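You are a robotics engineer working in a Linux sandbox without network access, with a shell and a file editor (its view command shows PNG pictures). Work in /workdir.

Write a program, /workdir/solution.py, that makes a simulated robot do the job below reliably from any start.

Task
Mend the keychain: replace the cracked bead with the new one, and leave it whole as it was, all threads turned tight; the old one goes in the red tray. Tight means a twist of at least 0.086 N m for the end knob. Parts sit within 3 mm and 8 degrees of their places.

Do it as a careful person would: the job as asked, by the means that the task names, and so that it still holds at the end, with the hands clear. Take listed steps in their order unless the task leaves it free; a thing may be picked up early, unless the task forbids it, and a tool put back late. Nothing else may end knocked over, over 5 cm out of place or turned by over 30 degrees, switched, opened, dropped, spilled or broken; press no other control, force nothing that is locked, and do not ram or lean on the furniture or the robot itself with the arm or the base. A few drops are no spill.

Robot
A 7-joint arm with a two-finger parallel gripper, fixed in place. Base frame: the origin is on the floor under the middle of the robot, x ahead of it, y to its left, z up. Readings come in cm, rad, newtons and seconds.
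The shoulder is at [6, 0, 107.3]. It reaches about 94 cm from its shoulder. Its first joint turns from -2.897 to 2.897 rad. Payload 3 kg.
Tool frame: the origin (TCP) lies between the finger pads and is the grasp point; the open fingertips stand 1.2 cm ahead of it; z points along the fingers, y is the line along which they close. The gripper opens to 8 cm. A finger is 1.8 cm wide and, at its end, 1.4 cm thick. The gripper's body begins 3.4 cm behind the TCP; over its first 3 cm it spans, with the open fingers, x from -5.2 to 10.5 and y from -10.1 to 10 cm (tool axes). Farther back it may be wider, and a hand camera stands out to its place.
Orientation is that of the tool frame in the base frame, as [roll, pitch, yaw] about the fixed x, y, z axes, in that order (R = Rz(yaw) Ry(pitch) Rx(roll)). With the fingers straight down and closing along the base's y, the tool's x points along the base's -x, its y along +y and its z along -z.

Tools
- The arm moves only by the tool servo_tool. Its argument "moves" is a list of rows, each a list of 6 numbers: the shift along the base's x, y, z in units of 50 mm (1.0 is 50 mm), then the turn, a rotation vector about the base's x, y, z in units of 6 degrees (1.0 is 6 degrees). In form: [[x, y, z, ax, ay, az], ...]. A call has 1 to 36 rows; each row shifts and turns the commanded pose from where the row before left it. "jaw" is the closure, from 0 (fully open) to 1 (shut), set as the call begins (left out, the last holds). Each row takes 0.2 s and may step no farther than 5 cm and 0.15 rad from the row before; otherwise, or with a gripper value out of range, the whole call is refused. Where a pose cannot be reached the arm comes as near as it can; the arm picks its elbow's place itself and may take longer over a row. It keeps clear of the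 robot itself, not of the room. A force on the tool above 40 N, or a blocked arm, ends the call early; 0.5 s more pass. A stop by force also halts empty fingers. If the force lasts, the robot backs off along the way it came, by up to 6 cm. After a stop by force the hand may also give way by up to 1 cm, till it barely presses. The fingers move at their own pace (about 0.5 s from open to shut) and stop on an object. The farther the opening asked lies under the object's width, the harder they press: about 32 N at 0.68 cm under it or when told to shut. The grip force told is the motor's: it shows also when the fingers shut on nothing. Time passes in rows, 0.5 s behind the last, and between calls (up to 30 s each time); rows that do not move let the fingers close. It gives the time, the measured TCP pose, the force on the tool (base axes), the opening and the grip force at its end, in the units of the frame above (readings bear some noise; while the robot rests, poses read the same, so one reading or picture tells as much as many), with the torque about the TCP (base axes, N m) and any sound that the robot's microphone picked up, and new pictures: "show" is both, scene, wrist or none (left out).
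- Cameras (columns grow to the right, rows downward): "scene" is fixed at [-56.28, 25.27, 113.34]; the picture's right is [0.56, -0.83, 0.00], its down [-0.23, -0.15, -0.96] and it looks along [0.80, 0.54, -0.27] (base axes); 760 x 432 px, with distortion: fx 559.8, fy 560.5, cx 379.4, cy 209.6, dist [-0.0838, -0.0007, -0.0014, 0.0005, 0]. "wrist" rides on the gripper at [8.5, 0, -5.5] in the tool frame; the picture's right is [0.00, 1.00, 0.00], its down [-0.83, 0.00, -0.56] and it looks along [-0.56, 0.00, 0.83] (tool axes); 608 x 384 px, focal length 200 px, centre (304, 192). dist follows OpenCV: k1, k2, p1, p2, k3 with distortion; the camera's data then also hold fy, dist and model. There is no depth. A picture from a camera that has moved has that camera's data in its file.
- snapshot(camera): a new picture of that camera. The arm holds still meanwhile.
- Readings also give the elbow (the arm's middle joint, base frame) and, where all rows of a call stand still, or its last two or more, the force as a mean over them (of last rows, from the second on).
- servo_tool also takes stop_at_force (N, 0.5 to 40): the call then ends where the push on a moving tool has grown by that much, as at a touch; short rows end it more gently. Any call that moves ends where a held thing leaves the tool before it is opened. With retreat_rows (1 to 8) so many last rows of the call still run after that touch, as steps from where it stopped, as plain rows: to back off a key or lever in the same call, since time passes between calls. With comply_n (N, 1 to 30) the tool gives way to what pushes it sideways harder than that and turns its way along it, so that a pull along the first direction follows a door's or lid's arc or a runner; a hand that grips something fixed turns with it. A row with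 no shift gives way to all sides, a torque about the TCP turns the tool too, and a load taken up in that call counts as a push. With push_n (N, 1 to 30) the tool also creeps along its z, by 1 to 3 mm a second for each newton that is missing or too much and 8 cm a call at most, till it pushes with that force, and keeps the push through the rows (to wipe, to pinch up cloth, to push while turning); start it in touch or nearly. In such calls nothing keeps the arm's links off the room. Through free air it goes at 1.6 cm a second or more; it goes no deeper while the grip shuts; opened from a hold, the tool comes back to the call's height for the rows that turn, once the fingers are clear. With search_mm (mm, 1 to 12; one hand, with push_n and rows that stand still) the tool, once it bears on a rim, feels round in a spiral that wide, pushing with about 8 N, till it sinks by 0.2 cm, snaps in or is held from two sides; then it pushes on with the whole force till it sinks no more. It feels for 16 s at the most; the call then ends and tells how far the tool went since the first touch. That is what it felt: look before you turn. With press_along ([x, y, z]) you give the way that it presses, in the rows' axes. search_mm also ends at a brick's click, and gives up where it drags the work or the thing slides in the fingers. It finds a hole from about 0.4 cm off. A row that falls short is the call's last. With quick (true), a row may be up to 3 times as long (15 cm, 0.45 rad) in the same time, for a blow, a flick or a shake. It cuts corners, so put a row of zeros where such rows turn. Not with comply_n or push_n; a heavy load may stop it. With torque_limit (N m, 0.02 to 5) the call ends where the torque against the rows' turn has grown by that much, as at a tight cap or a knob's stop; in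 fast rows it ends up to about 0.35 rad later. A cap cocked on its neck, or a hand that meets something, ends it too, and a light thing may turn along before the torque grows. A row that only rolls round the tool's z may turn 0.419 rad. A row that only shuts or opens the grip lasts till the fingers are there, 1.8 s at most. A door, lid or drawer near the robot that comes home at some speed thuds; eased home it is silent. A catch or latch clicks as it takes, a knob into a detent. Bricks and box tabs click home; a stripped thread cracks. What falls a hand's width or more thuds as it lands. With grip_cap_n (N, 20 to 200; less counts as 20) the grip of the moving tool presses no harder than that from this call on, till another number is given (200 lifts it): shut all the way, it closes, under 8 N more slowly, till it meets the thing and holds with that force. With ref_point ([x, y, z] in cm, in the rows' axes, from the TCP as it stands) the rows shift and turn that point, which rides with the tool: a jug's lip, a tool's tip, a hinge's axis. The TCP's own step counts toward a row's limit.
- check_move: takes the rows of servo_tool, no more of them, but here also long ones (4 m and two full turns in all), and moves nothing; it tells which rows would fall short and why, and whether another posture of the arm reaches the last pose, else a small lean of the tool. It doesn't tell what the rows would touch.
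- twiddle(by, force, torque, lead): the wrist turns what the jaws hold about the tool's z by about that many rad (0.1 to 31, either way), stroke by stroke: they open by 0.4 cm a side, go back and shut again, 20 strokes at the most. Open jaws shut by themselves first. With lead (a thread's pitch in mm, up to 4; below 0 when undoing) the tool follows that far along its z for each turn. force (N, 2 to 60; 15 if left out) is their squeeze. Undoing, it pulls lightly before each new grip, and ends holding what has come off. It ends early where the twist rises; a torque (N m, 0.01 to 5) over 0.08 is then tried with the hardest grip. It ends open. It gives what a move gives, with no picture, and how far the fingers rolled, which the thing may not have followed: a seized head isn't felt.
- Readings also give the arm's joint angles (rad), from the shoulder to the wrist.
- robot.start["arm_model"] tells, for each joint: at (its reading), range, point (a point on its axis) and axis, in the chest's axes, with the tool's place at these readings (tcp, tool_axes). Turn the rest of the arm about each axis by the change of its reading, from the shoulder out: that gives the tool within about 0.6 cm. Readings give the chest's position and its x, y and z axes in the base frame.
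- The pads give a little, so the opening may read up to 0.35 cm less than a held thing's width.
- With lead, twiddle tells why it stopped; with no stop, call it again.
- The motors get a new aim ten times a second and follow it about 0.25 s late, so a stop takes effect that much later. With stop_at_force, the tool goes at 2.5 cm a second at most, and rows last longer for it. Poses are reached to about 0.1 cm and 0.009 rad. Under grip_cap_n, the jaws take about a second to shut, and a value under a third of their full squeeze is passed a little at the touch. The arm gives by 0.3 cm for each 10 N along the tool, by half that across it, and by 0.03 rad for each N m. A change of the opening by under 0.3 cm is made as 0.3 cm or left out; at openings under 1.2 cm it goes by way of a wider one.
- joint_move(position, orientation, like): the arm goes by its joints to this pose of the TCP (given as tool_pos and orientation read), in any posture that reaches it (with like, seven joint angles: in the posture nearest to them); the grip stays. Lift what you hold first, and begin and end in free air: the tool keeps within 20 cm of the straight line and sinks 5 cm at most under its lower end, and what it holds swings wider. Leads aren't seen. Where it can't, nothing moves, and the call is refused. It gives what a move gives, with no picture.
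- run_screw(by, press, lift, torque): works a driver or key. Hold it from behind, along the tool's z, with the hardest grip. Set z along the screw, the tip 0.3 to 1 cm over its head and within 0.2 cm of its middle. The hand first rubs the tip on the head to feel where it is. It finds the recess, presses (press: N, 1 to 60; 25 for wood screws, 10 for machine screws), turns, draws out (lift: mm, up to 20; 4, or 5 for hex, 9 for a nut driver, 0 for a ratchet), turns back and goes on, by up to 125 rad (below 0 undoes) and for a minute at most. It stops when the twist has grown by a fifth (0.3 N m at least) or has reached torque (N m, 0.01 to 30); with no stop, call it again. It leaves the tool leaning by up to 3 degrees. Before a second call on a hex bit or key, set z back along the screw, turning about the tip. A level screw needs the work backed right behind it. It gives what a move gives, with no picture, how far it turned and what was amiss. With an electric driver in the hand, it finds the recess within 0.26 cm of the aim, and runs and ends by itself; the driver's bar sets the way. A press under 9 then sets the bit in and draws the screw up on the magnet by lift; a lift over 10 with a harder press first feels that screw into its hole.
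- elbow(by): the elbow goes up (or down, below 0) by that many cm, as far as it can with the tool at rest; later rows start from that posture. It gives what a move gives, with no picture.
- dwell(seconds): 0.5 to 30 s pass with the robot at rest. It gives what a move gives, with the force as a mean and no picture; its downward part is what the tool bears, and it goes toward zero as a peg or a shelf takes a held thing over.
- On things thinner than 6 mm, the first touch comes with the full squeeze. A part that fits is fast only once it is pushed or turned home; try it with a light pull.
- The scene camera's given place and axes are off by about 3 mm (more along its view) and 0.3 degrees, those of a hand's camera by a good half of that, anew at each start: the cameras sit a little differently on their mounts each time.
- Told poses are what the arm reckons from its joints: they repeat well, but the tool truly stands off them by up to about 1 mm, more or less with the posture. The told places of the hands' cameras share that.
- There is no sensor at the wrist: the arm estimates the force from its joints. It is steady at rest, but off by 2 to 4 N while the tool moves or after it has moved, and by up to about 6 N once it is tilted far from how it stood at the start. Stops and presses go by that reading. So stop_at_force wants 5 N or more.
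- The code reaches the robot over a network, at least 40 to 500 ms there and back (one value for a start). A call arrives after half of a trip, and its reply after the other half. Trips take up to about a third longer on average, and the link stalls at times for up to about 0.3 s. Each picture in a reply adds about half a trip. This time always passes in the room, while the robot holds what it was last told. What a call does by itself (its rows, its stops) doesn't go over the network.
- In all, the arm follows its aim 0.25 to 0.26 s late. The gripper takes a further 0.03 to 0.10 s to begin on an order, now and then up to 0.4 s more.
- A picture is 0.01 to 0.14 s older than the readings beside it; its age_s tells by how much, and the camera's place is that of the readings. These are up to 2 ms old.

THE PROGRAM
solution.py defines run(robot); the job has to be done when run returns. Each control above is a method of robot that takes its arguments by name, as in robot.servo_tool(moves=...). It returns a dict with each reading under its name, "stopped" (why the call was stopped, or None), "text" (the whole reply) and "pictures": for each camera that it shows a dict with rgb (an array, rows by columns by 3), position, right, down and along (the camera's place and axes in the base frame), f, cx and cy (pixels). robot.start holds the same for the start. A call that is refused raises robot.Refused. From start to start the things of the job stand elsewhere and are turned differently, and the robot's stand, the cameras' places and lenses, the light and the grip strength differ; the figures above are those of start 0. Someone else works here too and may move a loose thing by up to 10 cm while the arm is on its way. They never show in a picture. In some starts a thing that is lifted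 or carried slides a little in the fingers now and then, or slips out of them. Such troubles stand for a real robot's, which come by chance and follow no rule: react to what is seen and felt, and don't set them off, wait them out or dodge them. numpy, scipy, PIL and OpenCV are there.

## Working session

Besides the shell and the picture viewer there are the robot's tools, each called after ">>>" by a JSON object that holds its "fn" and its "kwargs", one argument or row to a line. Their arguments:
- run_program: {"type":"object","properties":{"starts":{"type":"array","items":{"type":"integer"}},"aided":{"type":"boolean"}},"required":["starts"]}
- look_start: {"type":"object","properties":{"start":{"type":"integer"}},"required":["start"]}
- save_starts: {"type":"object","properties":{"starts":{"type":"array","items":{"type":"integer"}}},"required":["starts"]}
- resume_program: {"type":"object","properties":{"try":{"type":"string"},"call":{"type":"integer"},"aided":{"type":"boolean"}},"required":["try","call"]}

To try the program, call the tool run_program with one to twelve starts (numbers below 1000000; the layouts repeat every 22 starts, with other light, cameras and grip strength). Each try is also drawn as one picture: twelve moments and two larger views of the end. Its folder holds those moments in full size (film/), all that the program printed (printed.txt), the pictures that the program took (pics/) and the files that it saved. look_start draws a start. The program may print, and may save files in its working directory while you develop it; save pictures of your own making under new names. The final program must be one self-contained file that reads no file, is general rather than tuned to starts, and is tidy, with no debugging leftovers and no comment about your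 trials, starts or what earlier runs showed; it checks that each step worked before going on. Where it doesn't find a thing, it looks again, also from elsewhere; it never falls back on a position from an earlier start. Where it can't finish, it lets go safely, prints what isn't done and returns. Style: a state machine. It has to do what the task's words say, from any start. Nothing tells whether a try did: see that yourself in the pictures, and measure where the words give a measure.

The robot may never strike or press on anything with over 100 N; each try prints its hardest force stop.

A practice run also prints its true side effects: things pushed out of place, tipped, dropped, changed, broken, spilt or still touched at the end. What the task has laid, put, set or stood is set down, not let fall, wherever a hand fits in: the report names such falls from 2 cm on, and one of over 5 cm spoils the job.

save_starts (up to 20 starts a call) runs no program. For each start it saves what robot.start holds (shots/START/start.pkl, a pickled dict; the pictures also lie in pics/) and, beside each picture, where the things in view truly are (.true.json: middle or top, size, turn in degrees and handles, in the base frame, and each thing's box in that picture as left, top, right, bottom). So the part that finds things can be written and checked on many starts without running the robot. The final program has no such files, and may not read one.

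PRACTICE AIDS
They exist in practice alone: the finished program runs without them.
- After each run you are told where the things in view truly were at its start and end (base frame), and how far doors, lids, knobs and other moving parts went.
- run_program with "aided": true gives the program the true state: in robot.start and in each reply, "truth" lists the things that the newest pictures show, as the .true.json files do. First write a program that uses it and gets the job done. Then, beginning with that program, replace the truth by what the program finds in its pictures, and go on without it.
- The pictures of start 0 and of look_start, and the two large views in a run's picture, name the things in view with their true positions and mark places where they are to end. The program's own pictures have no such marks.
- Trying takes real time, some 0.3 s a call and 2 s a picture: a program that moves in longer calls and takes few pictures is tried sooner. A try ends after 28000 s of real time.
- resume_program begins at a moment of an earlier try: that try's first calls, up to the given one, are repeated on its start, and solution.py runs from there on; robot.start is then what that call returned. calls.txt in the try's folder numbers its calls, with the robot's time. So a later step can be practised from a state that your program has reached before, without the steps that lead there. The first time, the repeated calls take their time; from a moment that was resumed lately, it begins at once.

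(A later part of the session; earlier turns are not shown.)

```bash
cd /workdir && sed -n 420,900p solution.py
```

```text
        """The middle and the axes of the joint that bends the hand against the forearm."""
        along, outward = self.rotation[:, 2], direction(azimuth(self.position))
        aside = unit(outward - (outward @ along) * along)
        middle = self.position - WRIST_BACK * along - WRIST_ASIDE * aside
        return middle, np.array([along, aside, np.cross(along, aside)])

    def body(self):
        """Points on the hand and the wrist, without the fingers, from the TCP."""
        middle, axes = self.wrist()
        return np.vstack([HAND_BODY @ self.rotation.T, middle - self.position + WRIST_DRUM @ axes])

    def too_far(self):
        return np.linalg.norm(self.wrist()[0] - SHOULDER) > WRIST_REACH

    def cramped(self):
        """By the mast, the elbow has no room for a hand that faces right and leans to the left."""
        wrist = self.wrist()[0]
        return (self.pitch < -0.1 and self.heading - azimuth(self.position) < -0.9
                and azimuth(wrist) > MAST_AZIMUTH and level_distance(wrist, SHOULDER) < MAST_RANGE)

    def reachable(self):
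        angle = azimuth(self.position)
        return (TURN_RANGE[0] <= self.heading - angle <= TURN_RANGE[1] and angle < LEFTMOST_LOW
                and not self.too_far() and not self.cramped())

    def drawn_in(self):
        """This pose, moved toward the robot as far as the arm's reach calls for."""
        pose = self
        while pose.too_far():
            pose = pose.at(pose.position - 0.5 * direction(azimuth(pose.position)))
        return pose


def headings(point, step):
    """The headings that the wrist allows at a point."""
    return azimuth(point) + np.arange(TURN_RANGE[0] + 0.1, TURN_RANGE[1], step)


def poses_at(point, pitches):
    return [Pose(point, heading, pitch) for heading in headings(point, 0.15) for pitch in pitches]


def slab(xs, ys, z):
    spread = [np.linspace(*span, 2 + int(np.ptp(span) / 1.2)) for span in (xs, ys)]
    return np.stack(np.meshgrid(*spread, z), -1).reshape(-1, 3)


HAND_BODY = np.vstack([
    slab((-2.2, 2.2), (-10.1, 10.1), -3.4), slab((-3.2, 3.2), (-10.1, 10.1), (-5.5, -10)),
    slab((-5.2, -2.2), (-1.7, 1.7), (-4.4, -8.7)), slab((-2.5, 2.5), (-11, 0), (-12.5, -16)),
    slab((7, 9.5), (-1.6, 1.6), -4.8), slab((3.2, 10.9), (-1.6, 1.6), (-6.5, -9)),
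    4.4 * ring(UP, 24) - 10.3 * UP, 5.5 * ring(UP, 30) - 15.8 * UP])
WRIST_DRUM = np.vstack([5.8 * ring(UP, 24) + z * UP for z in np.linspace(-12, 12, 17)])


def fingers(gap):
    """Points on both fingers, in the tool frame."""
    one = np.array([(x, gap / 2 + share * thickness, z)
                    for x in (-0.9, 0, 0.9) for share in (0, 0.5, 1)
                    for z, thickness in ((1.2, 1.4), (-0.8, 1.6), (-2.8, 2.6))])
    return np.vstack([one, one * (1, -1, 1)])


# ---------------------------------------------------------------------------------------------
# The table and what stands on it
# ---------------------------------------------------------------------------------------------

CELL, SPAN = 0.5, 50.0
LEVELS = {"table": 0.0, "red": 0.4, "board": 0.6, "wood": 1.2}     # things known by their colour
TRAY_RIM, SMALL_THING, CARD_SLOPE = 1.8, 3.0, 2.0
KEYCHAIN_RADIUS, KEYCHAIN_TOP = 1.3, 14.7
CLAMP_RADIUS, HOLDER_RADIUS = 2.3, 7.0
FINGER_ROW = 245                 # the fingers show in a picture from this row down


def patches(mask):
    """The connected patches of a mask, the largest first."""
    labels, count = ndimage.label(mask)
    sizes = np.bincount(labels.ravel(), minlength=count + 1)[1:]
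    return (labels == 1 + k for k in np.argsort(-sizes))


class Terrain:
    """A height map around the keychain. Its first index runs away from the robot."""

    def __init__(self, foot, view):
        self.foot = foot
        ahead = direction(azimuth(foot))
        self.frame = np.array([ahead, np.cross(UP, ahead)])
        steps = np.arange(-SPAN, SPAN + CELL / 2, CELL)
        self.points = foot + np.stack(np.meshgrid(steps, steps, indexing="ij"), -1) @ self.frame
        around = view.read(view.hsv, foot + np.vstack([r * ring(UP, 60) for r in (6, 8, 10, 12)]))
        near = np.abs(around[:, None, 0] - around[:, 0]) < 8
        hue, saturation, _ = np.median(around[near[near.sum(1).argmax()]], axis=0)
        self.table_colour = (hue - 20, hue + 20, 0.5 * saturation, 2.2 * saturation)
        self.level = np.full(self.points.shape[:2], np.inf)

    def cells(self, points):
        index = np.rint(((points - self.foot) @ self.frame.T + SPAN) / CELL).astype(int)
        return tuple(np.moveaxis(np.clip(index, 0, len(self.level) - 1), -1, 0))

    def update(self, views):
        """A cell is as low as the lowest known thing seen on it, if the air over it is clear."""
        level, clear = np.full_like(self.level, np.inf), False
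        for view, (colour, height) in product(views, LEVELS.items()):
            mask = view.select(*COLOURS.get(colour, self.table_colour))
            mask[FINGER_ROW:] = 0
            heights = (0, TRAY_RIM) if colour == "red" else (height,)      # walls hide the table
            seen = np.all([view.read(mask, self.points + z * UP) > 0.6 for z in heights], axis=0)
            seen = ndimage.binary_opening(seen, np.ones((3, 3)))
            level[seen] = np.minimum(level[seen], height)
            clear |= view.read(mask, self.points + max(height, 1.0) * UP) > 0.6
        self.level = np.where(np.isfinite(level) & clear, level, self.level)
        self.derive()

    def occupy(self, point, radius):
        self.level[level_distance(self.points, point) < radius + 0.2] = np.inf
        self.derive()

    def shows_bare(self, view, point, radius):
        disc = self.points[level_distance(self.points, point) < radius]
        return view.read(view.select(*self.table_colour), disc).mean() > 0.85

    def derive(self):
        level = self.level.copy()
        for patch in islice(patches(level == LEVELS["board"]), 3):
            if patch.sum() * CELL ** 2 > 450:          # a wall of the board's colour
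                level[patch] = np.inf
        low = next(patches(ndimage.binary_closing(np.isfinite(level), np.ones((3, 3)))), False)
        seams = ndimage.grey_dilation(np.where(np.isfinite(level), level, 0), 3)
        height = np.where(low, np.where(np.isfinite(level), level, seams), SMALL_THING)
        red = next(patches(level == LEVELS["red"]), None)
        floor = np.zeros((1, 2)) if red is None else self.points[red][:, :2]
        self.tray_box = cv2.minAreaRect(floor.astype(np.float32))
        height[(np.abs(self.tray_inset(self.points)) < CELL) & low] = TRAY_RIM
        self.low, self.bare = low, height == 0
        # Large unknown things are taken to rise like the leaning card, from their near edge on.
        in_front = np.cumsum(low, axis=0) == 0
        large = ndimage.binary_opening(~low, np.ones((8, 8)), border_value=1) & ~in_front
        ramp = np.zeros_like(height)
        for row in range(1, len(ramp)):
            ramp[row] = (ramp[row - 1] + CARD_SLOPE * CELL) * large[row]
        height = np.where(in_front, 0, np.maximum(height, np.minimum(ramp, 27)))
        self.fine = self.foot[2] + height
        self.padded = cv2.dilate(self.fine, cv2.getStructuringElement(cv2.MORPH_ELLIPSE, (5, 5)))
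        self.coarse = cv2.dilate(self.padded, np.ones((3, 3)))
        by_keychain = level_distance(self.points, self.foot) < KEYCHAIN_RADIUS + 1.7
        self.coarse[by_keychain] = self.foot[2] + KEYCHAIN_TOP
        self.elbow_room = CELL * ndimage.distance_transform_edt(self.bare)
        self.edge_room = CELL * ndimage.distance_transform_edt(~in_front)

    def depths(self, pose, offsets, heights):
        """How deep points at these offsets from the TCP lie under the heights."""
        points = pose.position + offsets
        return heights[self.cells(points)] - points[:, 2]

    def room(self, pose, gap=4.0, tight=False):
        """How far the hand stays from the open keychain; below 0 if its body meets anything."""
        body = pose.body()
        if self.depths(pose, body, self.fine if tight else self.padded).max() > -0.2:
            return -1.0
        hand = pose.position + np.vstack([body, fingers(gap) @ pose.rotation.T])
        low = hand[hand[:, 2] < self.foot[2] + ROD_TOP + 0.5]
        return level_distance(low, self.foot).min(initial=99) - KEYCHAIN_RADIUS

    def finger_depths(self, pose, gap):
        return self.depths(pose, fingers(gap) @ pose.rotation.T, self.fine)

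    def meets_tray(self, pose, gap):
        """Whether the fingers would land or close on the tray's wall."""
        tips = slab((-0.9, 0.9), (-gap / 2 - 1.5, gap / 2 + 1.5), (1.2, 0))
        insets = self.tray_inset(pose.position + tips @ pose.rotation.T)
        return insets.max() > -0.25 and insets.min() < 0.5

    def safe_height(self, pose, gap):
        """The height from which on the hand, and what it may hold, can move about."""
        nose = np.vstack([fingers(gap), slab((-1, 1), (-gap / 2, gap / 2), 1.7)])
        hand = np.vstack([pose.body(), nose @ pose.rotation.T])
        return pose.position[2] + self.depths(pose, hand, self.coarse).max() + 1.0

    def route(self, start, goal, gap):
        """Poses from start to goal that stay low and in reach, and rise over what is in the way."""
        turn = abs(goal.heading - start.heading) + abs(goal.pitch - start.pitch)
        count = 1 + int(max(level_distance(start.position, goal.position) / 2, turn / 0.13))
        poses = [start, *(start.toward(goal, k / count).drawn_in() for k in range(1, count)), goal]
        heights = np.array([self.safe_height(pose, gap) for pose in poses])
        heights = np.maximum(heights, min(start.position[2], goal.position[2]))
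        heights = ndimage.maximum_filter1d(heights, 3)
        heights[[0, -1]] = np.maximum(heights[[0, -1]], (start.position[2], goal.position[2]))
        apart = np.abs(np.subtract.outer(range(count + 1), range(count + 1)))
        heights = (heights - 4.0 * apart).max(1)
        return [pose.at(at_height(pose.position, z)) for pose, z in zip(poses, heights)] + [goal]

    def in_sight(self, eye, point):
        line = np.linspace(point + 2.5 * unit(eye - point), eye, 30)
        heights = np.where(level_distance(line, self.foot) < CLAMP_RADIUS,
                           self.foot[2] + KEYCHAIN_TOP, self.fine[self.cells(line)])
        return np.all(line[:, 2] >= heights)

    def lies_free(self, point):
        """Whether mostly table or other low things surround a point."""
        return self.low[self.cells(point + 2.5 * ring(UP, 16))].mean() > 0.4

    def way_out(self, point):
        """The direction from a point that has the lowest ground, short of the tray's wall."""
        def obstruction(way):
            swath = point + 3 * way + np.vstack([r * ring(UP, 24) for r in (1.2, 2.2, 3.2)])
            past_wall = self.in_tray(swath) != self.in_tray(point)
            return np.mean(self.fine[self.cells(swath)] + 3 * past_wall)
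        return min(ring(UP, 24), key=obstruction)

    def tray_inset(self, points):
        """How far points lie within the outer edge of the red tray."""
        middle, size, angle = self.tray_box
        sides = np.array([direction(np.radians(angle + turn)) for turn in (0, 90)])
        return (np.array(size) / 2 + CELL / 4 - np.abs((points - (*middle, 0)) @ sides.T)).min(-1)

    def in_tray(self, points):
        return self.tray_inset(points) > 0.3

    def tray(self):
        """The middle of the red tray's floor, or None."""
        middle, size, _ = self.tray_box
        plausible = 6 < min(size) and max(size) < 15
        return at_height(middle, self.foot[2] + LEVELS["red"]) if plausible else None


# ---------------------------------------------------------------------------------------------
# The arm
# ---------------------------------------------------------------------------------------------

FAST, CARRY, GENTLE, CREEP = 2.5, 1.5, 1.0, 0.15     # cm a row
GRIP_FORCE, TOUCH_FORCE = 24, 6                      # N
FRONT = 1.2                                          # the azimuth at which the search begins
LOOKOUT_RADIUS, LOOKOUT_HEIGHT = 48.0, 112.0
ELBOW_UP = [FRONT, -0.1, 0, 2, 0, 1, 0]              # joint angles


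def around_shoulder(angle, radius, z):
    return Pose(at_height(SHOULDER + radius * direction(angle), z), angle)


def row(shift, turn):
    return [*(shift / 5).tolist(), *(np.degrees(turn) / 6).tolist()]


class Arm:
    """Moves in terms of poses, and keeps track of the pose that the robot was last told."""

    def __init__(self, robot):
        self.robot = robot
        self.gains, self.mount = np.ones(3), CAMERA_MOUNT
        self.note(robot.start)

    def note(self, reply):
        self.reply, self.gap = reply, reply["finger_gap"]
        self.position = np.array(reply["tool_pos"], float)
        self.rotation = Rotation.from_euler("xyz", reply["orientation"]).as_matrix()
        self.aim = self.position, self.rotation

    @property
    def pose(self):
        heading = np.arctan2(-self.rotation[0, 1], self.rotation[1, 1])
        wound = azimuth(self.position) - self.reply["joint angles"][6]
        heading += 2 * np.pi * round((wound - heading) / (2 * np.pi))
        return Pose(self.position, heading, np.arctan2(self.rotation[2, 0], -self.rotation[2, 2]))

    def servo(self, rows, **options):
        """Run rows. True if a touch that was asked for ended them; any other stop is trouble."""
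        self.note(self.robot.servo_tool(moves=rows, **options))
        stop = self.reply["stopped"]
        if stop and not ("stop_at_force" in options and "force" in stop):
            raise Trouble(stop)
        return bool(stop)

    def follow(self, poses, step=FAST, **options):
        """Go through poses; True if a touch ended the move."""
        (position, rotation), rows = self.aim, []
        for pose in poses:
            shift = pose.position - position
            turn = Rotation.from_matrix(pose.rotation @ rotation.T).as_rotvec()
            count = 1 + int(max(np.linalg.norm(shift) / step, np.linalg.norm(turn) / 0.14))
            rows += [row(shift / count, turn / count)] * count
            position, rotation = pose.position, pose.rotation
        for first in range(0, len(rows), 36):
            if self.servo(rows[first:first + 36], **options):
                return True
        if np.linalg.norm(self.position - position) > 0.8:
            raise Trouble("the arm fell short of its aim")
        # The readings are trusted a little, so that the aim cannot drift away from the robot's own.
        drift = Rotation.from_matrix(self.rotation @ rotation.T).as_rotvec()
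        self.aim = (position + 0.25 * (self.position - position),
                    Rotation.from_rotvec(0.25 * drift).as_matrix() @ rotation)
        return False

    def move(self, goal, step=FAST, **options):
        start = self.pose
        count = 1 + int(abs(goal.heading - start.heading) / 1.5)
        poses = [start.toward(goal, k / count) for k in range(1, count + 1)]
        return self.follow(poses, step, **options)

    def feel(self, goal, step=CREEP):
        """Move down slowly until the hand touches something; True if it did."""
        return (self.move(goal, step, stop_at_force=TOUCH_FORCE)
                or self.position[2] > goal.position[2] + 0.18)

    def roll(self, angle):
        """Turn about the tool's own axis; above 0 is the way that tightens."""
        count = 1 + int(abs(angle) / 0.38)
        self.servo([row(np.zeros(3), self.rotation[:, 2] * angle / count)] * count)

    def stand(self, **options):
        aim = self.aim
        self.servo([[0] * 6], **options)
        self.aim = aim

    def open(self, gap):
        gripped = self.reply["grip_force"] > 5
        self.stand(jaw=1 - gap / 8)
        if gripped:              # on letting go, the robot aims at where it stands
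            self.aim = self.position, self.rotation

    def grip(self, force=GRIP_FORCE):
        self.stand(jaw=1, grip_cap_n=force)

    def picture(self):
        self.stand(show="wrist")
        return self.reply["pictures"]["wrist"]

    def look(self):
        return View(self.picture(), self.position, self.rotation, self.mount, self.gains)

    def calibrate(self, views):
        """Take the camera's place on the hand from views with fully open fingers."""
        mounts = [mount for mount in map(camera_mount, views) if mount is not None]
        if mounts:
            self.mount = np.median(mounts, axis=0)
        for view in views:
            view.eye = view.tool + view.rotation @ self.mount

    def balance_white(self):
        grey = body_grey(self.picture()["rgb"])
        self.gains = grey.mean() / grey

    def lift_elbow(self):
        """The elbow drifts to one side as the hand turns about; bring it back up."""
        if abs(self.reply["joint angles"][2]) > 0.5:
            self.note(self.robot.elbow(by=20))

    def come_to_front(self):
        """Bring the hand up in front, by way of the side if the arm is hooked round the mast."""
        self.move(self.pose.at(at_height(self.position, max(self.position[2], LOOKOUT_HEIGHT - 4))))
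        front = around_shoulder(FRONT, LOOKOUT_RADIUS, LOOKOUT_HEIGHT)
        straight = row(front.position - self.position, (front.heading - self.pose.heading) * UP)
        if "would fall short" in self.robot.check_move(moves=[straight]):
            start, side = azimuth(self.position), 3.1
            self.move(self.pose.at(around_shoulder(start, 56, 110).position))
            outer = [(angle, 53, 110) for angle in np.linspace(start, side, 5)[1:]]
            inner = [(angle, 10, 121) for angle in np.linspace(side, FRONT, 4)]
            for place in (*outer, (side, 30, 121), *inner, (FRONT, 30, 121)):
                self.move(around_shoulder(*place))
        self.move(front)
        if abs(self.reply["joint angles"][2]) > 0.15:          # the elbow hangs to one side
            angles = Rotation.from_matrix(front.rotation).as_euler("xyz")
            self.note(self.robot.joint_move(position=front.position.tolist(),
                                            orientation=angles.tolist(), like=ELBOW_UP))


# ---------------------------------------------------------------------------------------------
# Finding and handling the parts
# ---------------------------------------------------------------------------------------------

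HOVER, OVERVIEW = 17.4, 32.0     # the TCP's heights over the table for a look at the bar, or at all
LYING = (1.0, 1.6, 2.2)          # heights of a loose part's middle over the table
SIDE_STEP = 9.0                  # a carried part is raised and lowered this far beside the bar
BAR_PIVOT = 2.0                  # height of the point in the holder about which the bar can lean
GRIP_DEPTH = 0.4                 # a part's middle sits this far ahead of the TCP
FINGER_REACH = 1.2               # the fingertips stand this far ahead of the TCP
FINGER_ROOM = 1.4                # the fingers open this much wider than a part
SEARCH = 0.15 * np.array([(0, 0), (1, 0), (-1, 0), (0, 1), (0, -1), (2, 0), (-2, 0)])
SOUND, DAMAGED = 0.02, 0.045     # shares of marks beyond which a bead is surely sound, or damaged


class Hold(NamedTuple):
    """A part in the fingers, with its middle and its axis in the tool frame."""
    part: Part
    centre: np.ndarray
    axis: np.ndarray
    sure: bool                   # well seen and squarely gripped, so that its pose is known


def standing_pitch(part, axis):
    """The pitch at which a part stands upright that has this axis in the tool frame."""
    pitch = np.arctan2(axis[0], -axis[2])
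    return (pitch + np.pi / 2) % np.pi - np.pi / 2 if part.reversible else pitch


class Workshop:
    """What the robot knows of the table, and the skills that the steps of the job are made of."""

    def __init__(self, robot):
        self.arm = Arm(robot)
        self.knob = Part("end knob", "gold", KNOB, 13.8)
        self.pink = Part("pink bead", "pink", SMALL_BEAD, 12.05)
        self.cracked = Part("cracked bead", "teal", LARGE_BEAD, 10.1)
        self.new = Part("new bead", "teal", LARGE_BEAD, 10.1)
        self.purple = Part("purple bead", "purple", SMALL_BEAD, 5.55)
        self.rod = Part("bar's end", "rod", ROD_END, ROD_TOP)
        self.foot = self.terrain = self.hold = None
        self.bar_axis = UP
        self.overview = []
        self.failed_grasps = []
        self.scrapped = False

    # Getting about

    def over_bar(self, height, turn=0.0, pitch=0.0):
        return Pose(self.foot + height * UP, azimuth(self.foot) + turn, pitch)

    def beside_bar(self, point):
        """The pose on the table beside the bar, on a point's side, in which the hand faces it.

        Parts are carried to and from the bar by way of it, and low elsewhere: one that falls
        on an edge of the holder then rolls along the table, and not off its front.
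        """
        left = point is not None and azimuth(point) > azimuth(self.foot)
        heading = azimuth(self.foot) + (-1 if left else 1) * np.pi / 2
        return Pose(self.foot - SIDE_STEP * direction(heading), heading).drawn_in()

    def near_bar(self, part):
        return (part.centre is not None and level_distance(part.centre, self.foot) < 3
                and part.centre[2] > self.foot[2] + 5)

    def travel(self, goal):
        if not self.hold:
            self.arm.lift_elbow()
        route = self.terrain.route(self.arm.pose, goal, self.arm.gap)
        self.arm.follow(route, CARRY if self.hold else FAST)

    def above(self, pose):
        """The lowest pose straight over this one from which the hand can move about."""
        height = self.terrain.safe_height(pose, max(self.arm.gap, 4))
        return pose.at(at_height(pose.position, max(height, pose.position[2])))

    def rise(self):
        self.arm.move(self.above(self.arm.pose), GENTLE)

    # Looking

    def views_from_above(self, offsets):
        """Views from high over the table, at these offsets (ahead, to the left) from the bar."""
        arm, views, heading = self.arm, [], azimuth(self.foot)
        high = self.foot + OVERVIEW * UP
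        arm.lift_elbow()
        arm.move(arm.pose.at(at_height(arm.position, high[2])).drawn_in())
        for forward, left in offsets:
            place = high + forward * direction(heading) + left * direction(heading + np.pi / 2)
            angle, radius = min(azimuth(place), LEFTMOST_HIGH), level_distance(place, SHOULDER)
            arm.move(around_shoulder(angle, radius, high[2])._replace(heading=heading).drawn_in())
            views.append(arm.look())
        return views

    def survey(self, wide=False):
        """Look the table over and map it afresh."""
        offsets = [(-16, 0), (-3, -16), (-3, 16), (-3, 0)]
        if wide:
            offsets = [(-16, -32), (0, -30), (-16, 32), (0, 30)] + offsets
        self.overview = self.views_from_above(offsets)
        self.map_table()

    def map_table(self):
        self.terrain = Terrain(self.foot, self.overview[-1])
        self.terrain.update(self.overview)

    def look_at_bar(self, height=HOVER):
        views = []
        turns = (1.2, 0, -1.2) if self.arm.pose.heading > azimuth(self.foot) else (-1.2, 0, 1.2)
        for turn in turns:
            if level_distance(self.arm.position, self.foot) > 3:
                self.travel(self.over_bar(height + 1, turn))
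            self.arm.move(self.over_bar(height, turn))
```

```bash
cd /workdir && sed -n 900,1250p solution.py
```

```text
            self.arm.move(self.over_bar(height, turn))
            views.append(self.arm.look())
        return views

    def seen_on_bar(self, views, part, slack=0.6):
        """Whether the part is on the bar, which may lean; if so, its pose is noted."""
        pivot, seat = self.foot + BAR_PIVOT * UP, self.foot + part.seat * UP
        in_line = pivot + (part.seat - BAR_PIVOT) * self.bar_axis
        rough = likeliest(views, part, grid(seat, (2.5, 2.5, slack), 0.25))
        guesses = in_line, fit_part(views, part, rough, reach=10).centre
        seen = best_of(fit_part(views, part, centre, unit(centre - pivot)) for centre in guesses)
        if seen.score < 0.33 or abs(seen.centre[2] - seat[2]) > slack + 0.3:
            return False
        part.centre, part.axis = seen.centre, seen.axis
        self.bar_axis = unit(seen.centre - pivot)
        return True

    def by_holder(self, place):
        return level_distance(place, self.foot) < HOLDER_RADIUS

    def clarity(self, part, place):
        """How much of a part shows in its own colour: in the tray, the knob mirrors the red."""
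        return 0.5 if part is self.knob and self.terrain.in_tray(place) else 1.0

    def guise(self, part, place):
        """The part in the colour that outlines it at a place: gold is lost against the holder."""
        return replace(part, colour=part.telling_colour) if self.by_holder(place) else part

    def candidates(self, views, part):
        """Places on the table where two or more views show the part's colour, size and shape."""
        places = np.vstack([self.terrain.points + height * UP for height in LYING])
        showing = sum(view.read(view.mask(part.telling_colour), places) for view in views) > 1.5
        if not np.any(showing):
            return []
        places, found = places[showing], []
        scores = np.sort([roundness(view, part, places) for view in views], axis=0)
        for k in np.argsort(-scores.mean(0)):
            place = places[k]
            if (scores[-2, k] > 0.58 * self.clarity(part, place) and self.terrain.lies_free(place)
                    and level_distance(place, self.foot) > CLAMP_RADIUS
                    and all(level_distance(place, other) > 3 for other in found)):
                found.append(place)
        return found

    def viewpoints(self, point):
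        """Up to four poses that show a point from near by and from different sides."""
        options = []
        for heading, beyond, pitch in product(headings(point, 0.35), (0, 6.5, -5), (0, -0.3, 0.4)):
            pose = self.above(Pose(point + beyond * direction(heading) + 3.3 * UP, heading, pitch))
            eye = pose.position + pose.rotation @ self.arm.mount
            sight = unit(point - eye)
            back, _, along = sight @ pose.rotation
            if pose.reachable() and along > 0.6 and back < 0 and self.terrain.in_sight(eye, point):
                options.append((pose, sight, np.linalg.norm(point - eye) + 8 * abs(pitch)))
        chosen = []
        for _ in range(min(4, len(options))):
            def worth(option):
                apart = min((np.linalg.norm(option[1] - other[1]) for other in chosen), default=1)
                return min(apart, 0.9) / option[2]
            chosen.append(max(options, key=worth))
        poses = sorted((option[0] for option in chosen), key=lambda pose: pose.heading)
        nearer_end = poses and self.arm.pose.heading > (poses[0].heading + poses[-1].heading) / 2
        return poses[::-1] if nearer_end else poses

    def examine(self, part, place):
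        """Whether the part lies at rest at or near a place; if so, its pose is noted."""
        for _ in range(3):
            views = []
            for pose in self.viewpoints(at_height(place, self.foot[2] + 1.4)):
                self.travel(pose)
                views.append(self.arm.look())
            self.terrain.update(views)
            found = [(level_distance(p, place), p) for p in self.candidates(views, part)]
            offset, place = min(found, key=lambda pair: pair[0], default=(np.inf, None))
            if offset > 12:
                return False
            if offset > 2:
                continue
            guise = self.guise(part, place)
            seen = fit_loose_part(views, guise, fit_part(views, guise, place, reach=10).centre)
            lying = 0.6 < seen.centre[2] - self.foot[2] < 3.2
            if lying and seen.score > 0.3 * self.clarity(part, place):
                marks = damaged_shares(views, part, seen.centre, seen.axis)
                few, many = np.percentile(marks, (35, 65))
                if (part is self.new and few > DAMAGED) or (part is self.cracked and many < SOUND):
                    return False
                part.centre, part.axis = seen.centre, seen.axis
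                self.terrain.occupy(part.centre, part.radius)
                return True
        return False

    def failures_at(self, place):
        return [grasp for grasp in self.failed_grasps if level_distance(grasp.position, place) < 1]

    def locate(self, part):
        """Find a part: where it last was, else on the bar, else on the table or in the tray."""
        self.arm.open(4.5)
        if part.centre is not None and not self.near_bar(part):
            if len(self.failures_at(part.centre)) < 3 and self.examine(part, part.centre):
                return
        replaced = part is self.cracked and self.near_bar(self.new)
        if not replaced and self.seen_on_bar(self.look_at_bar(), part):
            return
        last = self.foot if part.centre is None else part.centre
        taken = [bead.centre for bead in (self.new, self.cracked)
                 if bead is not part and bead.centre is not None]

        def unlikeliness(place):
            return (level_distance(place, last) + 10 * len(self.failures_at(place))
                    + 100 * any(level_distance(place, other) < 1.5 for other in taken))

        for wide in (False, True):
            self.survey(wide)
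            places = sorted(self.candidates(self.overview, part), key=unlikeliness)[:4]
            places.append(self.terrain.tray())
            if any(self.examine(part, place) for place in places if place is not None):
                return
        raise Trouble(f"the {part.name} is nowhere to be seen")

    # Picking up

    def take(self, part):
        """Close on a part and note how it sits in the fingers."""
        self.arm.grip()
        if not 1.3 * part.radius < self.arm.gap < 2.4 * part.radius:
            raise Trouble(f"the fingers missed the {part.name}")
        centre = (part.centre - self.arm.position) @ self.arm.rotation
        axis = part.axis @ self.arm.rotation
        square = abs(axis[1]) < 0.1 and abs(centre[1]) < 0.6 and centre[2] < 0.9
        sure = square and self.clarity(part, part.centre) == 1
        self.hold = Hold(part, centre * (1, 0, 1), axis, sure)

    def take_off_bar(self, part):
        if part is self.knob:
            raise Trouble("the end knob is on the bar, and may be on its thread")
        self.arm.open(2 * part.radius + FINGER_ROOM)
        grasp = self.beside_bar(self.terrain.tray()).at(part.centre + GRIP_DEPTH * UP)
        self.arm.move(grasp.at(at_height(grasp.position, self.foot[2] + HOVER)))
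        if self.arm.feel(grasp, GENTLE):
            raise Trouble(f"the fingers met something over the {part.name}")
        part.axis = UP
        self.take(part)
        self.carry_off_bar()

    def carry_off_bar(self):
        arm, beside = self.arm, self.beside_bar(self.terrain.tray())
        way = [at_height(self.foot, arm.position[2] + 0.3),
               self.foot + HOVER * UP, beside.position + HOVER * UP]
        arm.follow(map(arm.pose.at, way), CARRY)
        self.travel(self.above(beside))

    def best_grasp(self, part):
        """The grasp (pose, opening) that has room and best lets the part be stood upright."""
        terrain, failures = self.terrain, self.failures_at(part.centre)
        facing_bar = self.beside_bar(part.centre).heading

        def awkwardness(pose):
            axis = part.axis @ pose.rotation
            standing = standing_pitch(part, axis)
            failed = sum(abs(np.sin(pose.heading - other.heading)) < 0.3 for other in failures)
            return (2 * abs(standing - np.clip(standing, *PITCH_RANGE)) + 4 * abs(axis[1])
                    + max(abs(pose.pitch), min(abs(standing), 1)) + 1.5 * failed
                    + 0.08 * abs(pose.heading - facing_bar))

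        poses = poses_at(part.centre, np.arange(*PITCH_RANGE, 0.08))
        best_cost, best = np.inf, None
        for least, pose in sorted(zip(map(awkwardness, poses), poses), key=lambda pair: pair[0]):
            # Where it is tight, the hand stands off the middle and a finger sweeps the part along.
            for forward, aside in product((0, -0.3, 0.3, -0.6, 0.6), (0, -1.2, 1.2, -2.4, 2.4)):
                cost = least + abs(forward) + (4 + abs(aside) if aside else 0)
                if cost >= best_cost:
                    continue
                gap = min(2 * (part.radius + abs(aside)) + FINGER_ROOM, 8)
                grasp = pose.at(part.centre + pose.rotation @ (forward, aside, -GRIP_DEPTH))
                depths, along = terrain.finger_depths(grasp, gap) + 0.05, pose.rotation[:, 2]
                grasp = grasp.at(grasp.position + np.clip(depths.max(), 0, 0.25) * along / along[2])
                clashes = np.clip(depths - 0.25, 0, 2)
                cost += clashes.max() + 20 * clashes.mean()
                if cost >= best_cost or not grasp.reachable() or terrain.meets_tray(grasp, gap):
                    continue
                room = terrain.room(grasp, gap, tight=True)
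                cost += max(1.5 - room, 0) + 3 * (terrain.room(grasp, gap) < 0)
                if room >= 0.2 and cost < best_cost:
                    best_cost, best = cost, (grasp, gap)
        return best

    def roll_free(self, part):
        """Work a part out of a tight place with the shut fingers; False if they cannot get at it.

        In the tray they sweep it along just over the rim; elsewhere they press on it and roll it.
        """
        arm, way = self.arm, self.terrain.way_out(part.centre)
        if self.terrain.in_tray(part.centre):
            tips = at_height(part.centre, self.foot[2] + TRAY_RIM + 0.15) - 2.6 * way
            stroke, sink, press = 3.0 * way, 0.0, {}
        else:
            tips = part.centre + part.extent(part.axis[2]) * UP - 0.5 * way
            stroke, sink, press = 2.5 * way, 0.6, {"push_n": 4, "press_along": [0, 0, -1]}
        poses = poses_at(tips, np.arange(-0.4, 0.6, 0.1))
        poses.sort(key=lambda pose: 3 * abs(pose.pitch) + abs(direction(pose.heading) @ way))
        for pose in poses:
            start = pose.at(tips - FINGER_REACH * pose.rotation[:, 2])
            ends = start, start.at(start.position + stroke - sink * UP)
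            if all(end.reachable() and self.terrain.room(end, 0, tight=True) > 0.2 for end in ends):
                break
        else:
            return False
        self.failed_grasps.append(start.at(part.centre))
        arm.open(0)
        self.travel(self.above(start))
        if arm.feel(start.raised(-sink), 0.4) or not press:
            arm.servo([row(stroke / 10, np.zeros(3))] * 10, **press)
        self.rise()
        return True

    def pick_up(self, part):
        if self.near_bar(part):
            return self.take_off_bar(part)
        best = self.best_grasp(part)
        if (best is None or len(self.failures_at(part.centre)) == 2) and self.roll_free(part):
            raise Trouble(f"the {part.name} had to be rolled out of a tight place first")
        if best is None:
            raise Trouble(f"there is no room for the hand at the {part.name}")
        arm, (grasp, gap) = self.arm, best
        arm.open(gap)
        self.travel(self.above(grasp))
        self.failed_grasps.append(grasp.at(part.centre))
        if arm.position[2] > grasp.position[2] + 5 and arm.feel(grasp.raised(4), GENTLE):
            raise Trouble(f"the hand met something over the {part.name}")
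        view = arm.look()
        seen = fit_part([view], self.guise(part, part.centre), part.centre, part.axis, (0.03,) * 3)
        gone = seen.score < 0.2 * self.clarity(part, part.centre)
        if gone and self.terrain.in_sight(view.eye, part.centre):
            raise Trouble(f"the {part.name} has moved")
        if arm.feel(grasp, 0.4):
            if arm.position[2] > grasp.position[2] + 1.1:
                raise Trouble(f"the fingers met something beside the {part.name}")
            arm.move(arm.pose.raised(0.1))
        self.take(part)
        if not self.hold.sure:   # a doubtful grasp is good only once the part has come up with it
            self.rise()
        self.failed_grasps.pop()
        self.rise()

    def fetch_upright(self, part, leeway):
        """Get a part well into the fingers, so that it stands upright at a pitch within leeway."""
        for _ in range(8):
            self.locate(part)
            self.pick_up(part)
            _, centre, axis, sure = self.hold
            if sure and max(abs(standing_pitch(part, axis)), abs(centre[0]) - 0.15) <= leeway:
                return
            self.set_aside()
        raise Trouble(f"the {part.name} does not stay upright")

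    # Putting down

    def still_holding(self):
        return self.hold is not None and self.arm.gap > self.hold.part.radius

    def check_hold(self):
        """See how far the held part has slid down in the fingers."""
        part, centre, axis, _ = self.hold
        view, rotation = self.arm.look(), self.arm.rotation
        centre, axis = self.arm.position + rotation @ centre, rotation @ axis
        seen = best_of(fit_part([view], part, centre - slid * UP, axis, spread=(0.01, 0.01, 0.5))
                       for slid in (0, 0.4, 0.8))
        if not self.still_holding():
            raise Trouble(f"the {part.name} has left the fingers")
        if seen.score > 0.25 and seen.centre[2] < centre[2]:
            self.hold = self.hold._replace(centre=(seen.centre - self.arm.position) @ rotation)

    def holding_at(self, centre, heading, pitch):
        """The pose that brings the held part's middle to a point."""
        pose = Pose(centre, heading, pitch)
        return pose.at(centre - pose.rotation @ self.hold.centre)

    def let_go(self):
        part, centre, axis, _ = self.hold
        part.centre = self.arm.position + self.arm.rotation @ centre
        part.axis = self.arm.rotation @ axis
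        self.hold = None
        self.arm.open(2 * part.radius + FINGER_ROOM)

    def lower_onto(self, ground, heading, pitch):
        """Lower the held part until it or the fingertips rest on the ground there, and let go."""
        self.travel(self.above(self.holding_at(ground + 3 * UP, heading, pitch)))
        part, _, axis, _ = self.hold
        height = part.extent(-(Pose(ground, heading, pitch).rotation @ axis)[2])
        resting = self.holding_at(ground + height * UP, heading, pitch)
        self.arm.move(resting.raised(1.2), GENTLE)
        if not self.arm.feel(resting.raised(-1.2)):
            raise Trouble(f"the {part.name} found no ground")
        self.let_go()
        self.terrain.occupy(part.centre, part.radius)
        self.rise()

    def free_spot(self, pitch):
        """A roomy place on the table, near the hand and off the way to the bar, and a heading."""
        terrain = self.terrain
        ahead, aside = np.moveaxis(np.abs((terrain.points - self.foot) @ terrain.frame.T), -1, 0)
        wishes = ((6, terrain.elbow_room, 4.5),                    # weight, room, least room
                  (1.5, terrain.edge_room, 14),
                  (3, np.hypot(ahead, aside), 12),
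                  (3, aside, SIDE_STEP),
                  (4, np.hypot(ahead, aside - SIDE_STEP), 5))
        cost = level_distance(terrain.points, self.arm.position)
        cost += sum(weight * np.maximum(least - room, 0) for weight, room, least in wishes)
        usable = (terrain.elbow_room > 2.5)[::2, ::2]
        present = self.arm.pose.heading
        for ground in terrain.points[::2, ::2][usable][np.argsort(cost[::2, ::2][usable])[:400]]:
            for heading in sorted(headings(ground, 0.3), key=lambda h: abs(h - present)):
                poses = [Pose(ground + 1.5 * UP, heading + turn, lean)
                         for turn in (0, -0.2, 0.2) for lean in {pitch, 0}]
                if all(pose.reachable() and terrain.room(pose) > 2 for pose in poses):
                    return ground, heading
        raise Trouble("there is no free place on the table")

    def set_aside(self):
        """Put the held part on the table, as nearly upright as the hand can turn it."""
        pitch = np.clip(standing_pitch(self.hold.part, self.hold.axis), *PITCH_RANGE)
        for _ in range(4):
            ground, heading = self.free_spot(pitch)
            try:
                self.travel(self.above(Pose(ground + 6 * UP, heading)))
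                if self.terrain.shows_bare(self.arm.look(), ground, 2.2):
                    return self.lower_onto(ground, heading, pitch)
            finally:
                if self.still_holding():         # this place is no good
                    self.terrain.occupy(ground, 2.2)
        raise Trouble("the free places on the table keep filling up")

    def set_down_here(self):
        """The last resort: take the held part as low as the arm will go, and let go."""
        level = self.above(self.arm.pose._replace(pitch=0))
        with suppress(Trouble):
            self.travel(level)
            self.arm.feel(level.at(at_height(level.position, self.foot[2])), 0.4)
        self.let_go()

    def offers(self, tip, turn=None):
        """Lower the held part on the bar's tip, a little aside each time; yields the depth."""
        part, beside = self.hold.part, self.beside_bar(self.arm.position)
        heading = beside.heading if turn is None else azimuth(self.foot) + turn
        pitch = standing_pitch(part, self.hold.axis)
        self.travel(self.above(beside))
        self.travel(Pose(beside.position + HOVER * UP, heading, pitch))
        sides = np.array([direction(heading), direction(heading + np.pi / 2)])
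        for entrance in tip + part.half_height * UP + SEARCH @ sides:
            self.check_hold()
            over = self.holding_at(entrance, heading, pitch)
```

```bash
cd /workdir && sed -n 1250,1578p solution.py
```

```text
            over = self.holding_at(entrance, heading, pitch)
            self.arm.move(over.raised(0.5), CARRY)
            self.arm.feel(over.raised(-0.75))
            yield over.position[2] - self.arm.position[2]
            self.arm.move(over.raised(0.8), GENTLE)
        raise Trouble(f"the {part.name} does not go on the bar")


# ---------------------------------------------------------------------------------------------
# The job
# ---------------------------------------------------------------------------------------------

STROKE = 4.8                     # a turn of the wrist from one end of its range to the other
THREAD_PITCH = 0.07
TIGHT = 0.125                    # N m
ATTEMPTS = 15


class State(Enum):
    FIND = "find the keychain"
    UNSCREW = "unscrew the end knob"
    PARK_KNOB = "put the end knob aside"
    PARK_PINK = "put the pink bead aside"
    SCRAP = "put the cracked bead in the red tray"
    THREAD_NEW = "thread the new bead"
    THREAD_PINK = "thread the pink bead"
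    SCREW_ON = "start the end knob on its thread"
    TIGHTEN = "tighten the end knob"
    INSPECT = "check the keychain"
    DONE = "done"


class Job(Workshop):
    """One method for each state; it checks its own work and returns the next state."""

    def run(self):
        steps = {
            State.FIND: self.find,
            State.UNSCREW: self.unscrew,
            State.PARK_KNOB: self.park_knob,
            State.PARK_PINK: self.park_pink,
            State.SCRAP: self.scrap,
            State.THREAD_NEW: self.thread_new,
            State.THREAD_PINK: self.thread_pink,
            State.SCREW_ON: self.screw_on,
            State.TIGHTEN: self.tighten,
            State.INSPECT: self.inspect,
        }
        state, visits = State.FIND, Counter()
        while state is not State.DONE and visits[state] < ATTEMPTS:
            visits[state] += 1
            try:
                state = steps[state]()
            except (Trouble, self.arm.robot.Refused) as trouble:
                print(f"Trying to {state.value}: {trouble}")
                self.recover()
        self.withdraw()
        left = [step.value for step in list(State)[list(State).index(state):-1]]
        print("Not done: " + "; ".join(left) if left else "The keychain is mended.")

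    def recover(self):
        """End with empty fingers, clear of everything."""
        if self.terrain is None:
            return
        for put_down in (self.set_aside, self.set_aside, self.set_down_here):
            try:
                if self.still_holding():
                    self.rise()
                    put_down()
                elif self.hold:
                    self.let_go()
                self.arm.open(4)
                return self.rise()
            except (Trouble, self.arm.robot.Refused) as trouble:
                print(f"While getting clear: {trouble}")

    def withdraw(self):
        if self.foot is not None:
            with suppress(Trouble, self.arm.robot.Refused):
                self.views_from_above([(-16, 0)])

    def find(self):
        arm, others = self.arm, (self.knob, self.cracked, self.purple)
        self.terrain = None
        arm.open(8)
        arm.come_to_front()
        arm.balance_white()
        views = []
        for turn in (0, -0.4, 0.4, -0.9, 0.9, -1.4):
            arm.move(around_shoulder(FRONT + turn, LOOKOUT_RADIUS, LOOKOUT_HEIGHT))
            views.append(arm.look())
            self.foot = find_keychain(views[-2:], self.pink, others)
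            if self.foot is not None and len(views) > 1:
                break
        else:
            raise Trouble("no keychain in sight")
        self.survey()
        arm.calibrate(self.overview + views)
        self.foot = find_keychain(self.overview, self.pink, others)
        if self.foot is None:
            raise Trouble("what looked like the keychain is not to be seen from above")
        for height in (HOVER + 3, HOVER):
            views = self.look_at_bar(height)
            if not self.seen_on_bar(views, self.knob, slack=2.5):
                raise Trouble("the end knob is not to be seen")
            self.foot, self.bar_axis = self.knob.centre - self.knob.seat * UP, UP
        if not all(self.seen_on_bar(views, part) for part in (self.pink, self.cracked)):
            raise Trouble("the keychain does not look as it should")
        self.foot = np.mean([p.centre - p.seat * UP for p in (self.knob, self.pink)], axis=0)
        self.map_table()
        self.new.centre = next(iter(self.candidates(self.overview, self.new)), None)
        return State.UNSCREW

    def pull(self, by=0.45):
        """Lift the gripped knob a little; how far it rose, and how far the two beads under it."""
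        teal = self.new if self.near_bar(self.new) else self.cracked

        def height(view, part):
            return best_of(fit_part([view], part, part.centre + lift * UP, spread=(0.02, 0.02, 0.5))
                           for lift in (0, by)).centre[2]

        before = self.arm.look()
        self.arm.move(self.arm.pose.raised(by), GENTLE)
        after = self.arm.look()
        return [height(after, part) - height(before, part) for part in (self.knob, self.pink, teal)]

    def unscrew(self):
        arm, knob = self.arm, self.knob
        views = self.look_at_bar()
        if not self.seen_on_bar(views, knob):
            return State.PARK_KNOB
        start = self.over_bar(0, TURN_RANGE[0] + 0.1).at(knob.centre + 0.3 * UP)
        arm.move(start.raised(3))
        arm.open(2 * knob.radius + FINGER_ROOM)
        for _ in range(16):
            arm.move(start, GENTLE)
            self.take(knob)
            hold, self.hold = self.hold, None
            arm.roll(-STROKE)
            gripped = arm.pose
            knob_rise, *bead_rises = self.pull()
            if knob_rise > 0.2 and max(bead_rises) < 0.15:
                self.hold = hold
                self.carry_off_bar()
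                return State.PARK_KNOB
            arm.move(gripped, GENTLE)
            arm.open(2 * knob.radius + FINGER_ROOM)
            arm.roll(STROKE)
            start = start.raised(THREAD_PITCH * STROKE / (2 * np.pi))
            knob.centre = start.position - 0.3 * UP
        raise Trouble("the knob does not come off")

    def park(self, part):
        for _ in range(7):
            if self.hold:
                self.set_aside()
                self.travel(self.arm.pose.raised(1.5))
                seen = fit_part([self.arm.look()], part, part.centre, spread=(0.1, 0.1, 0.05))
                if seen.score > 0.7 and part.axis[2] ** 2 > 0.9:
                    return
            self.locate(part)
            on_table = not self.by_holder(part.centre) and not self.terrain.in_tray(part.centre)
            if on_table and part.axis[2] > 0.95:
                return
            self.pick_up(part)
        raise Trouble(f"the {part.name} does not stay put")

    def park_knob(self):
        knob = self.knob
        if not self.hold and self.near_bar(knob) and self.seen_on_bar(self.look_at_bar(), knob):
            return State.UNSCREW
        self.park(knob)
        return State.SCREW_ON if self.near_bar(self.new) else State.PARK_PINK

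    def park_pink(self):
        self.park(self.pink)
        return State.SCRAP

    def scrap(self):
        bead = self.cracked
        for wide in (False, True):
            if self.terrain.tray() is None:
                self.survey(wide)
        self.locate(bead)
        lodged = len(self.failures_at(bead.centre)) > 2
        if self.terrain.in_tray(bead.centre) and (self.scrapped or lodged):
            return State.THREAD_NEW
        self.pick_up(bead)
        for _ in range(4):
            ground = self.terrain.tray()
            if ground is None:
                break
            pose = self.tray_pose(ground)
            self.travel(self.above(pose.raised(5)))
            self.terrain.update([self.arm.look()])
            now = self.terrain.tray()
            if now is not None and level_distance(now, ground) < 1.5:
                self.lower_onto(ground, pose.heading, pose.pitch)
                self.scrapped = True
                return State.SCRAP
        raise Trouble("the red tray is not where it was seen")

    def tray_pose(self, ground):
        upright, present = standing_pitch(self.hold.part, self.hold.axis), self.arm.pose.heading
        poses = [self.holding_at(ground + 1.2 * UP, heading, pitch)
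                 for heading in headings(ground, 0.2) for pitch in np.arange(-0.4, 0.75, 0.1)]
        poses.sort(key=lambda p: abs(p.pitch - upright) + 0.05 * abs(p.heading - present))
        for pose in poses:
            if pose.reachable() and self.terrain.room(pose.raised(-0.3)) > 1.5:
                return pose
        raise Trouble("there is no room for the hand at the red tray")

    def bar_tip(self, views):
        """The tip of the bar, which is in line with the topmost bead that is seen on it."""
        pivot, tip = self.foot + BAR_PIVOT * UP, self.foot + ROD_TOP * UP
        span, lowest = 2.5, self.new.seat
        bead = next((bead for bead in (self.pink, self.new) if self.seen_on_bar(views, bead)), None)
        if bead:
            tip = at_height(pivot + (ROD_TOP - BAR_PIVOT) * self.bar_axis, tip[2])
            span, lowest = 0.3, bead.seat + bead.half_height + 0.2
        tips = grid(tip, (span, span, 0), 0.05)
        seen = find_rod(views, self.rod, pivot, tips, self.foot[2] + lowest)
        if seen.score < 0.3 and not bead:
            raise Trouble("the bar's tip is not to be seen")
        return tip if seen.score < 0.3 else seen.centre

    def thread(self, bead):
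        """True once the bead is seen in its place; else it is fetched and put on."""
        self.arm.open(4.5)
        views = self.look_at_bar()
        if self.seen_on_bar(views, bead):
            return True
        tip = self.bar_tip(views)
        self.fetch_upright(bead, leeway=0.33)
        next(depth for depth in self.offers(tip) if depth > 0.55)
        pose = self.arm.pose
        seated = self.holding_at(self.foot + bead.seat * UP, pose.heading, pose.pitch)
        for _ in range(3):       # a touch well over the seat is a snag, or noise
            self.arm.feel(seated.raised(-0.25), 0.3)
            if self.arm.position[2] < seated.position[2] + 0.8:
                break
        self.let_go()
        self.rise()
        return False

    def thread_new(self):
        return State.THREAD_PINK if self.thread(self.new) else State.THREAD_NEW

    def thread_pink(self):
        return State.SCREW_ON if self.thread(self.pink) else State.THREAD_PINK

    def screw_on(self):
        arm, knob = self.arm, self.knob
        arm.open(4.5)
        views = self.look_at_bar()
        if self.seen_on_bar(views, knob):
            return State.TIGHTEN
        tip = self.bar_tip(views)
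        self.fetch_upright(knob, leeway=0.03)
        for _ in self.offers(tip, TURN_RANGE[1] - 0.1):
            hold, self.hold = self.hold, None              # it may now be caught on the thread
            knob.centre = arm.position + arm.rotation @ hold.centre
            arm.move(arm.pose.raised(-0.1), CREEP)
            arm.roll(STROKE)
            started = arm.pose
            knob_rise, *bead_rises = self.pull()
            if knob_rise < 0.2 or max(bead_rises) > 0.15:
                arm.move(started.raised(0.05), GENTLE)
                arm.open(2 * knob.radius + FINGER_ROOM)
                self.rise()
                return State.TIGHTEN
            self.hold = hold

    def grip_knob(self, turn, force=GRIP_FORCE):
        """Take hold of the knob on the bar, and stand the bar straight with it."""
        arm, knob = self.arm, self.knob
        grasp = self.over_bar(0, turn).at(knob.centre + 0.3 * UP)
        arm.move(grasp.raised(3))
        arm.open(2 * knob.radius + FINGER_ROOM)
        arm.move(grasp, GENTLE)
        arm.grip(force)
        if not 1.3 * knob.radius < arm.gap < 2.4 * knob.radius:
            raise Trouble("the fingers missed the end knob")
        arm.move(grasp.at(at_height(self.foot, grasp.position[2])), CREEP)

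    def tighten(self):
        arm, knob = self.arm, self.knob
        arm.open(4.5)
        if not self.seen_on_bar(self.look_at_bar(), knob):
            return State.SCREW_ON
        self.grip_knob(0)
        for _ in range(8):
            arm.note(arm.robot.twiddle(by=12, force=20, lead=10 * THREAD_PITCH, torque=TIGHT))
            stop, rolled = arm.reply["stopped"], abs(arm.reply["fingers rolled"])
            if stop and "torque" not in stop:
                raise Trouble(stop)
            height = max(arm.position[2] - self.foot[2], knob.seat + 0.3)
            arm.move(arm.pose.at(self.foot + height * UP), GENTLE)
            if stop and rolled < 1:
                break
        else:                    # it has missed the thread, and has to be put on anew
            self.rise()
            return State.UNSCREW
        arm.move(self.over_bar(knob.seat + 0.3, 0.25))
        arm.grip(20)             # a last short twist, which the slipping of the pads keeps gentle
        arm.move(self.over_bar(knob.seat + 0.3, -0.25))
        arm.open(4.5)
        self.rise()
        return State.INSPECT

    def inspect(self):
        views = self.look_at_bar()
        for part in (self.new, self.pink, self.knob):
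            if not self.seen_on_bar(views, part):
                raise Trouble(f"the {part.name} is not seen in its place")
        if self.knob.centre[2] - self.foot[2] > self.knob.seat + 0.18:      # jammed on the way
            return State.UNSCREW
        if level_distance(self.knob.centre, self.foot) > 0.4:
            self.grip_knob(0)
            self.arm.open(4.5)
            self.rise()
            return State.INSPECT
        self.survey()
        scrapped = any(map(self.terrain.in_tray, self.candidates(self.overview, self.cracked)))
        return State.DONE if scrapped else State.SCRAP


def run(robot):
    Job(robot).run()
```

```bash
cd /workdir && cmp solution.py my/final_b.py && echo same; ls runs/057_start218; for s in 213 214 215 216 217 218 219 220 221 222 223; do echo "== $s"; grep -n -i "twiddle" runs/057_start$s/calls.txt | cut -c1-260 | tail -3; done; ls runs/057_start218/film
```

```text
same
calls.txt
film
film.png
pics
printed.txt
solution.py
== 213
322:322 707.8 s twiddle
324:324 753.0 s twiddle
326:326 766.5 s twiddle
== 214
302:302 714.4 s twiddle
304:304 759.5 s twiddle
306:306 771.9 s twiddle
== 215
321:321 714.4 s twiddle
323:323 753.4 s twiddle
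325:325 765.5 s twiddle
== 216
432:432 855.7 s twiddle
434:434 900.8 s twiddle
436:436 913.1 s twiddle
== 217
368:368 779.2 s twiddle
370:370 816.8 s twiddle
372:372 828.6 s twiddle
== 218
475:475 1000.7 s twiddle
477:477 1039.4 s twiddle
479:479 1060.4 s twiddle
== 219
322:322 622.9 s twiddle
324:324 660.6 s twiddle
326:326 672.5 s twiddle
== 220
326:326 734.3 s twiddle
328:328 780.3 s twiddle
330:330 793.1 s twiddle
== 221
359:359 800.9 s twiddle
361:361 840.9 s twiddle
363:363 853.7 s twiddle
== 222
321:321 720.3 s twiddle
323:323 758.5 s twiddle
325:325 770.8 s twiddle
== 223
304:304 669.3 s twiddle
306:306 717.2 s twiddle
308:308 729.6 s twiddle
00_0s.png
01_38s.png
02_78s.png
03_116s.png
04_163s.png
05_232s.png
06_365s.png
07_506s.png
08_660s.png
09_775s.png
10_953s.png
11_1102s.png
```

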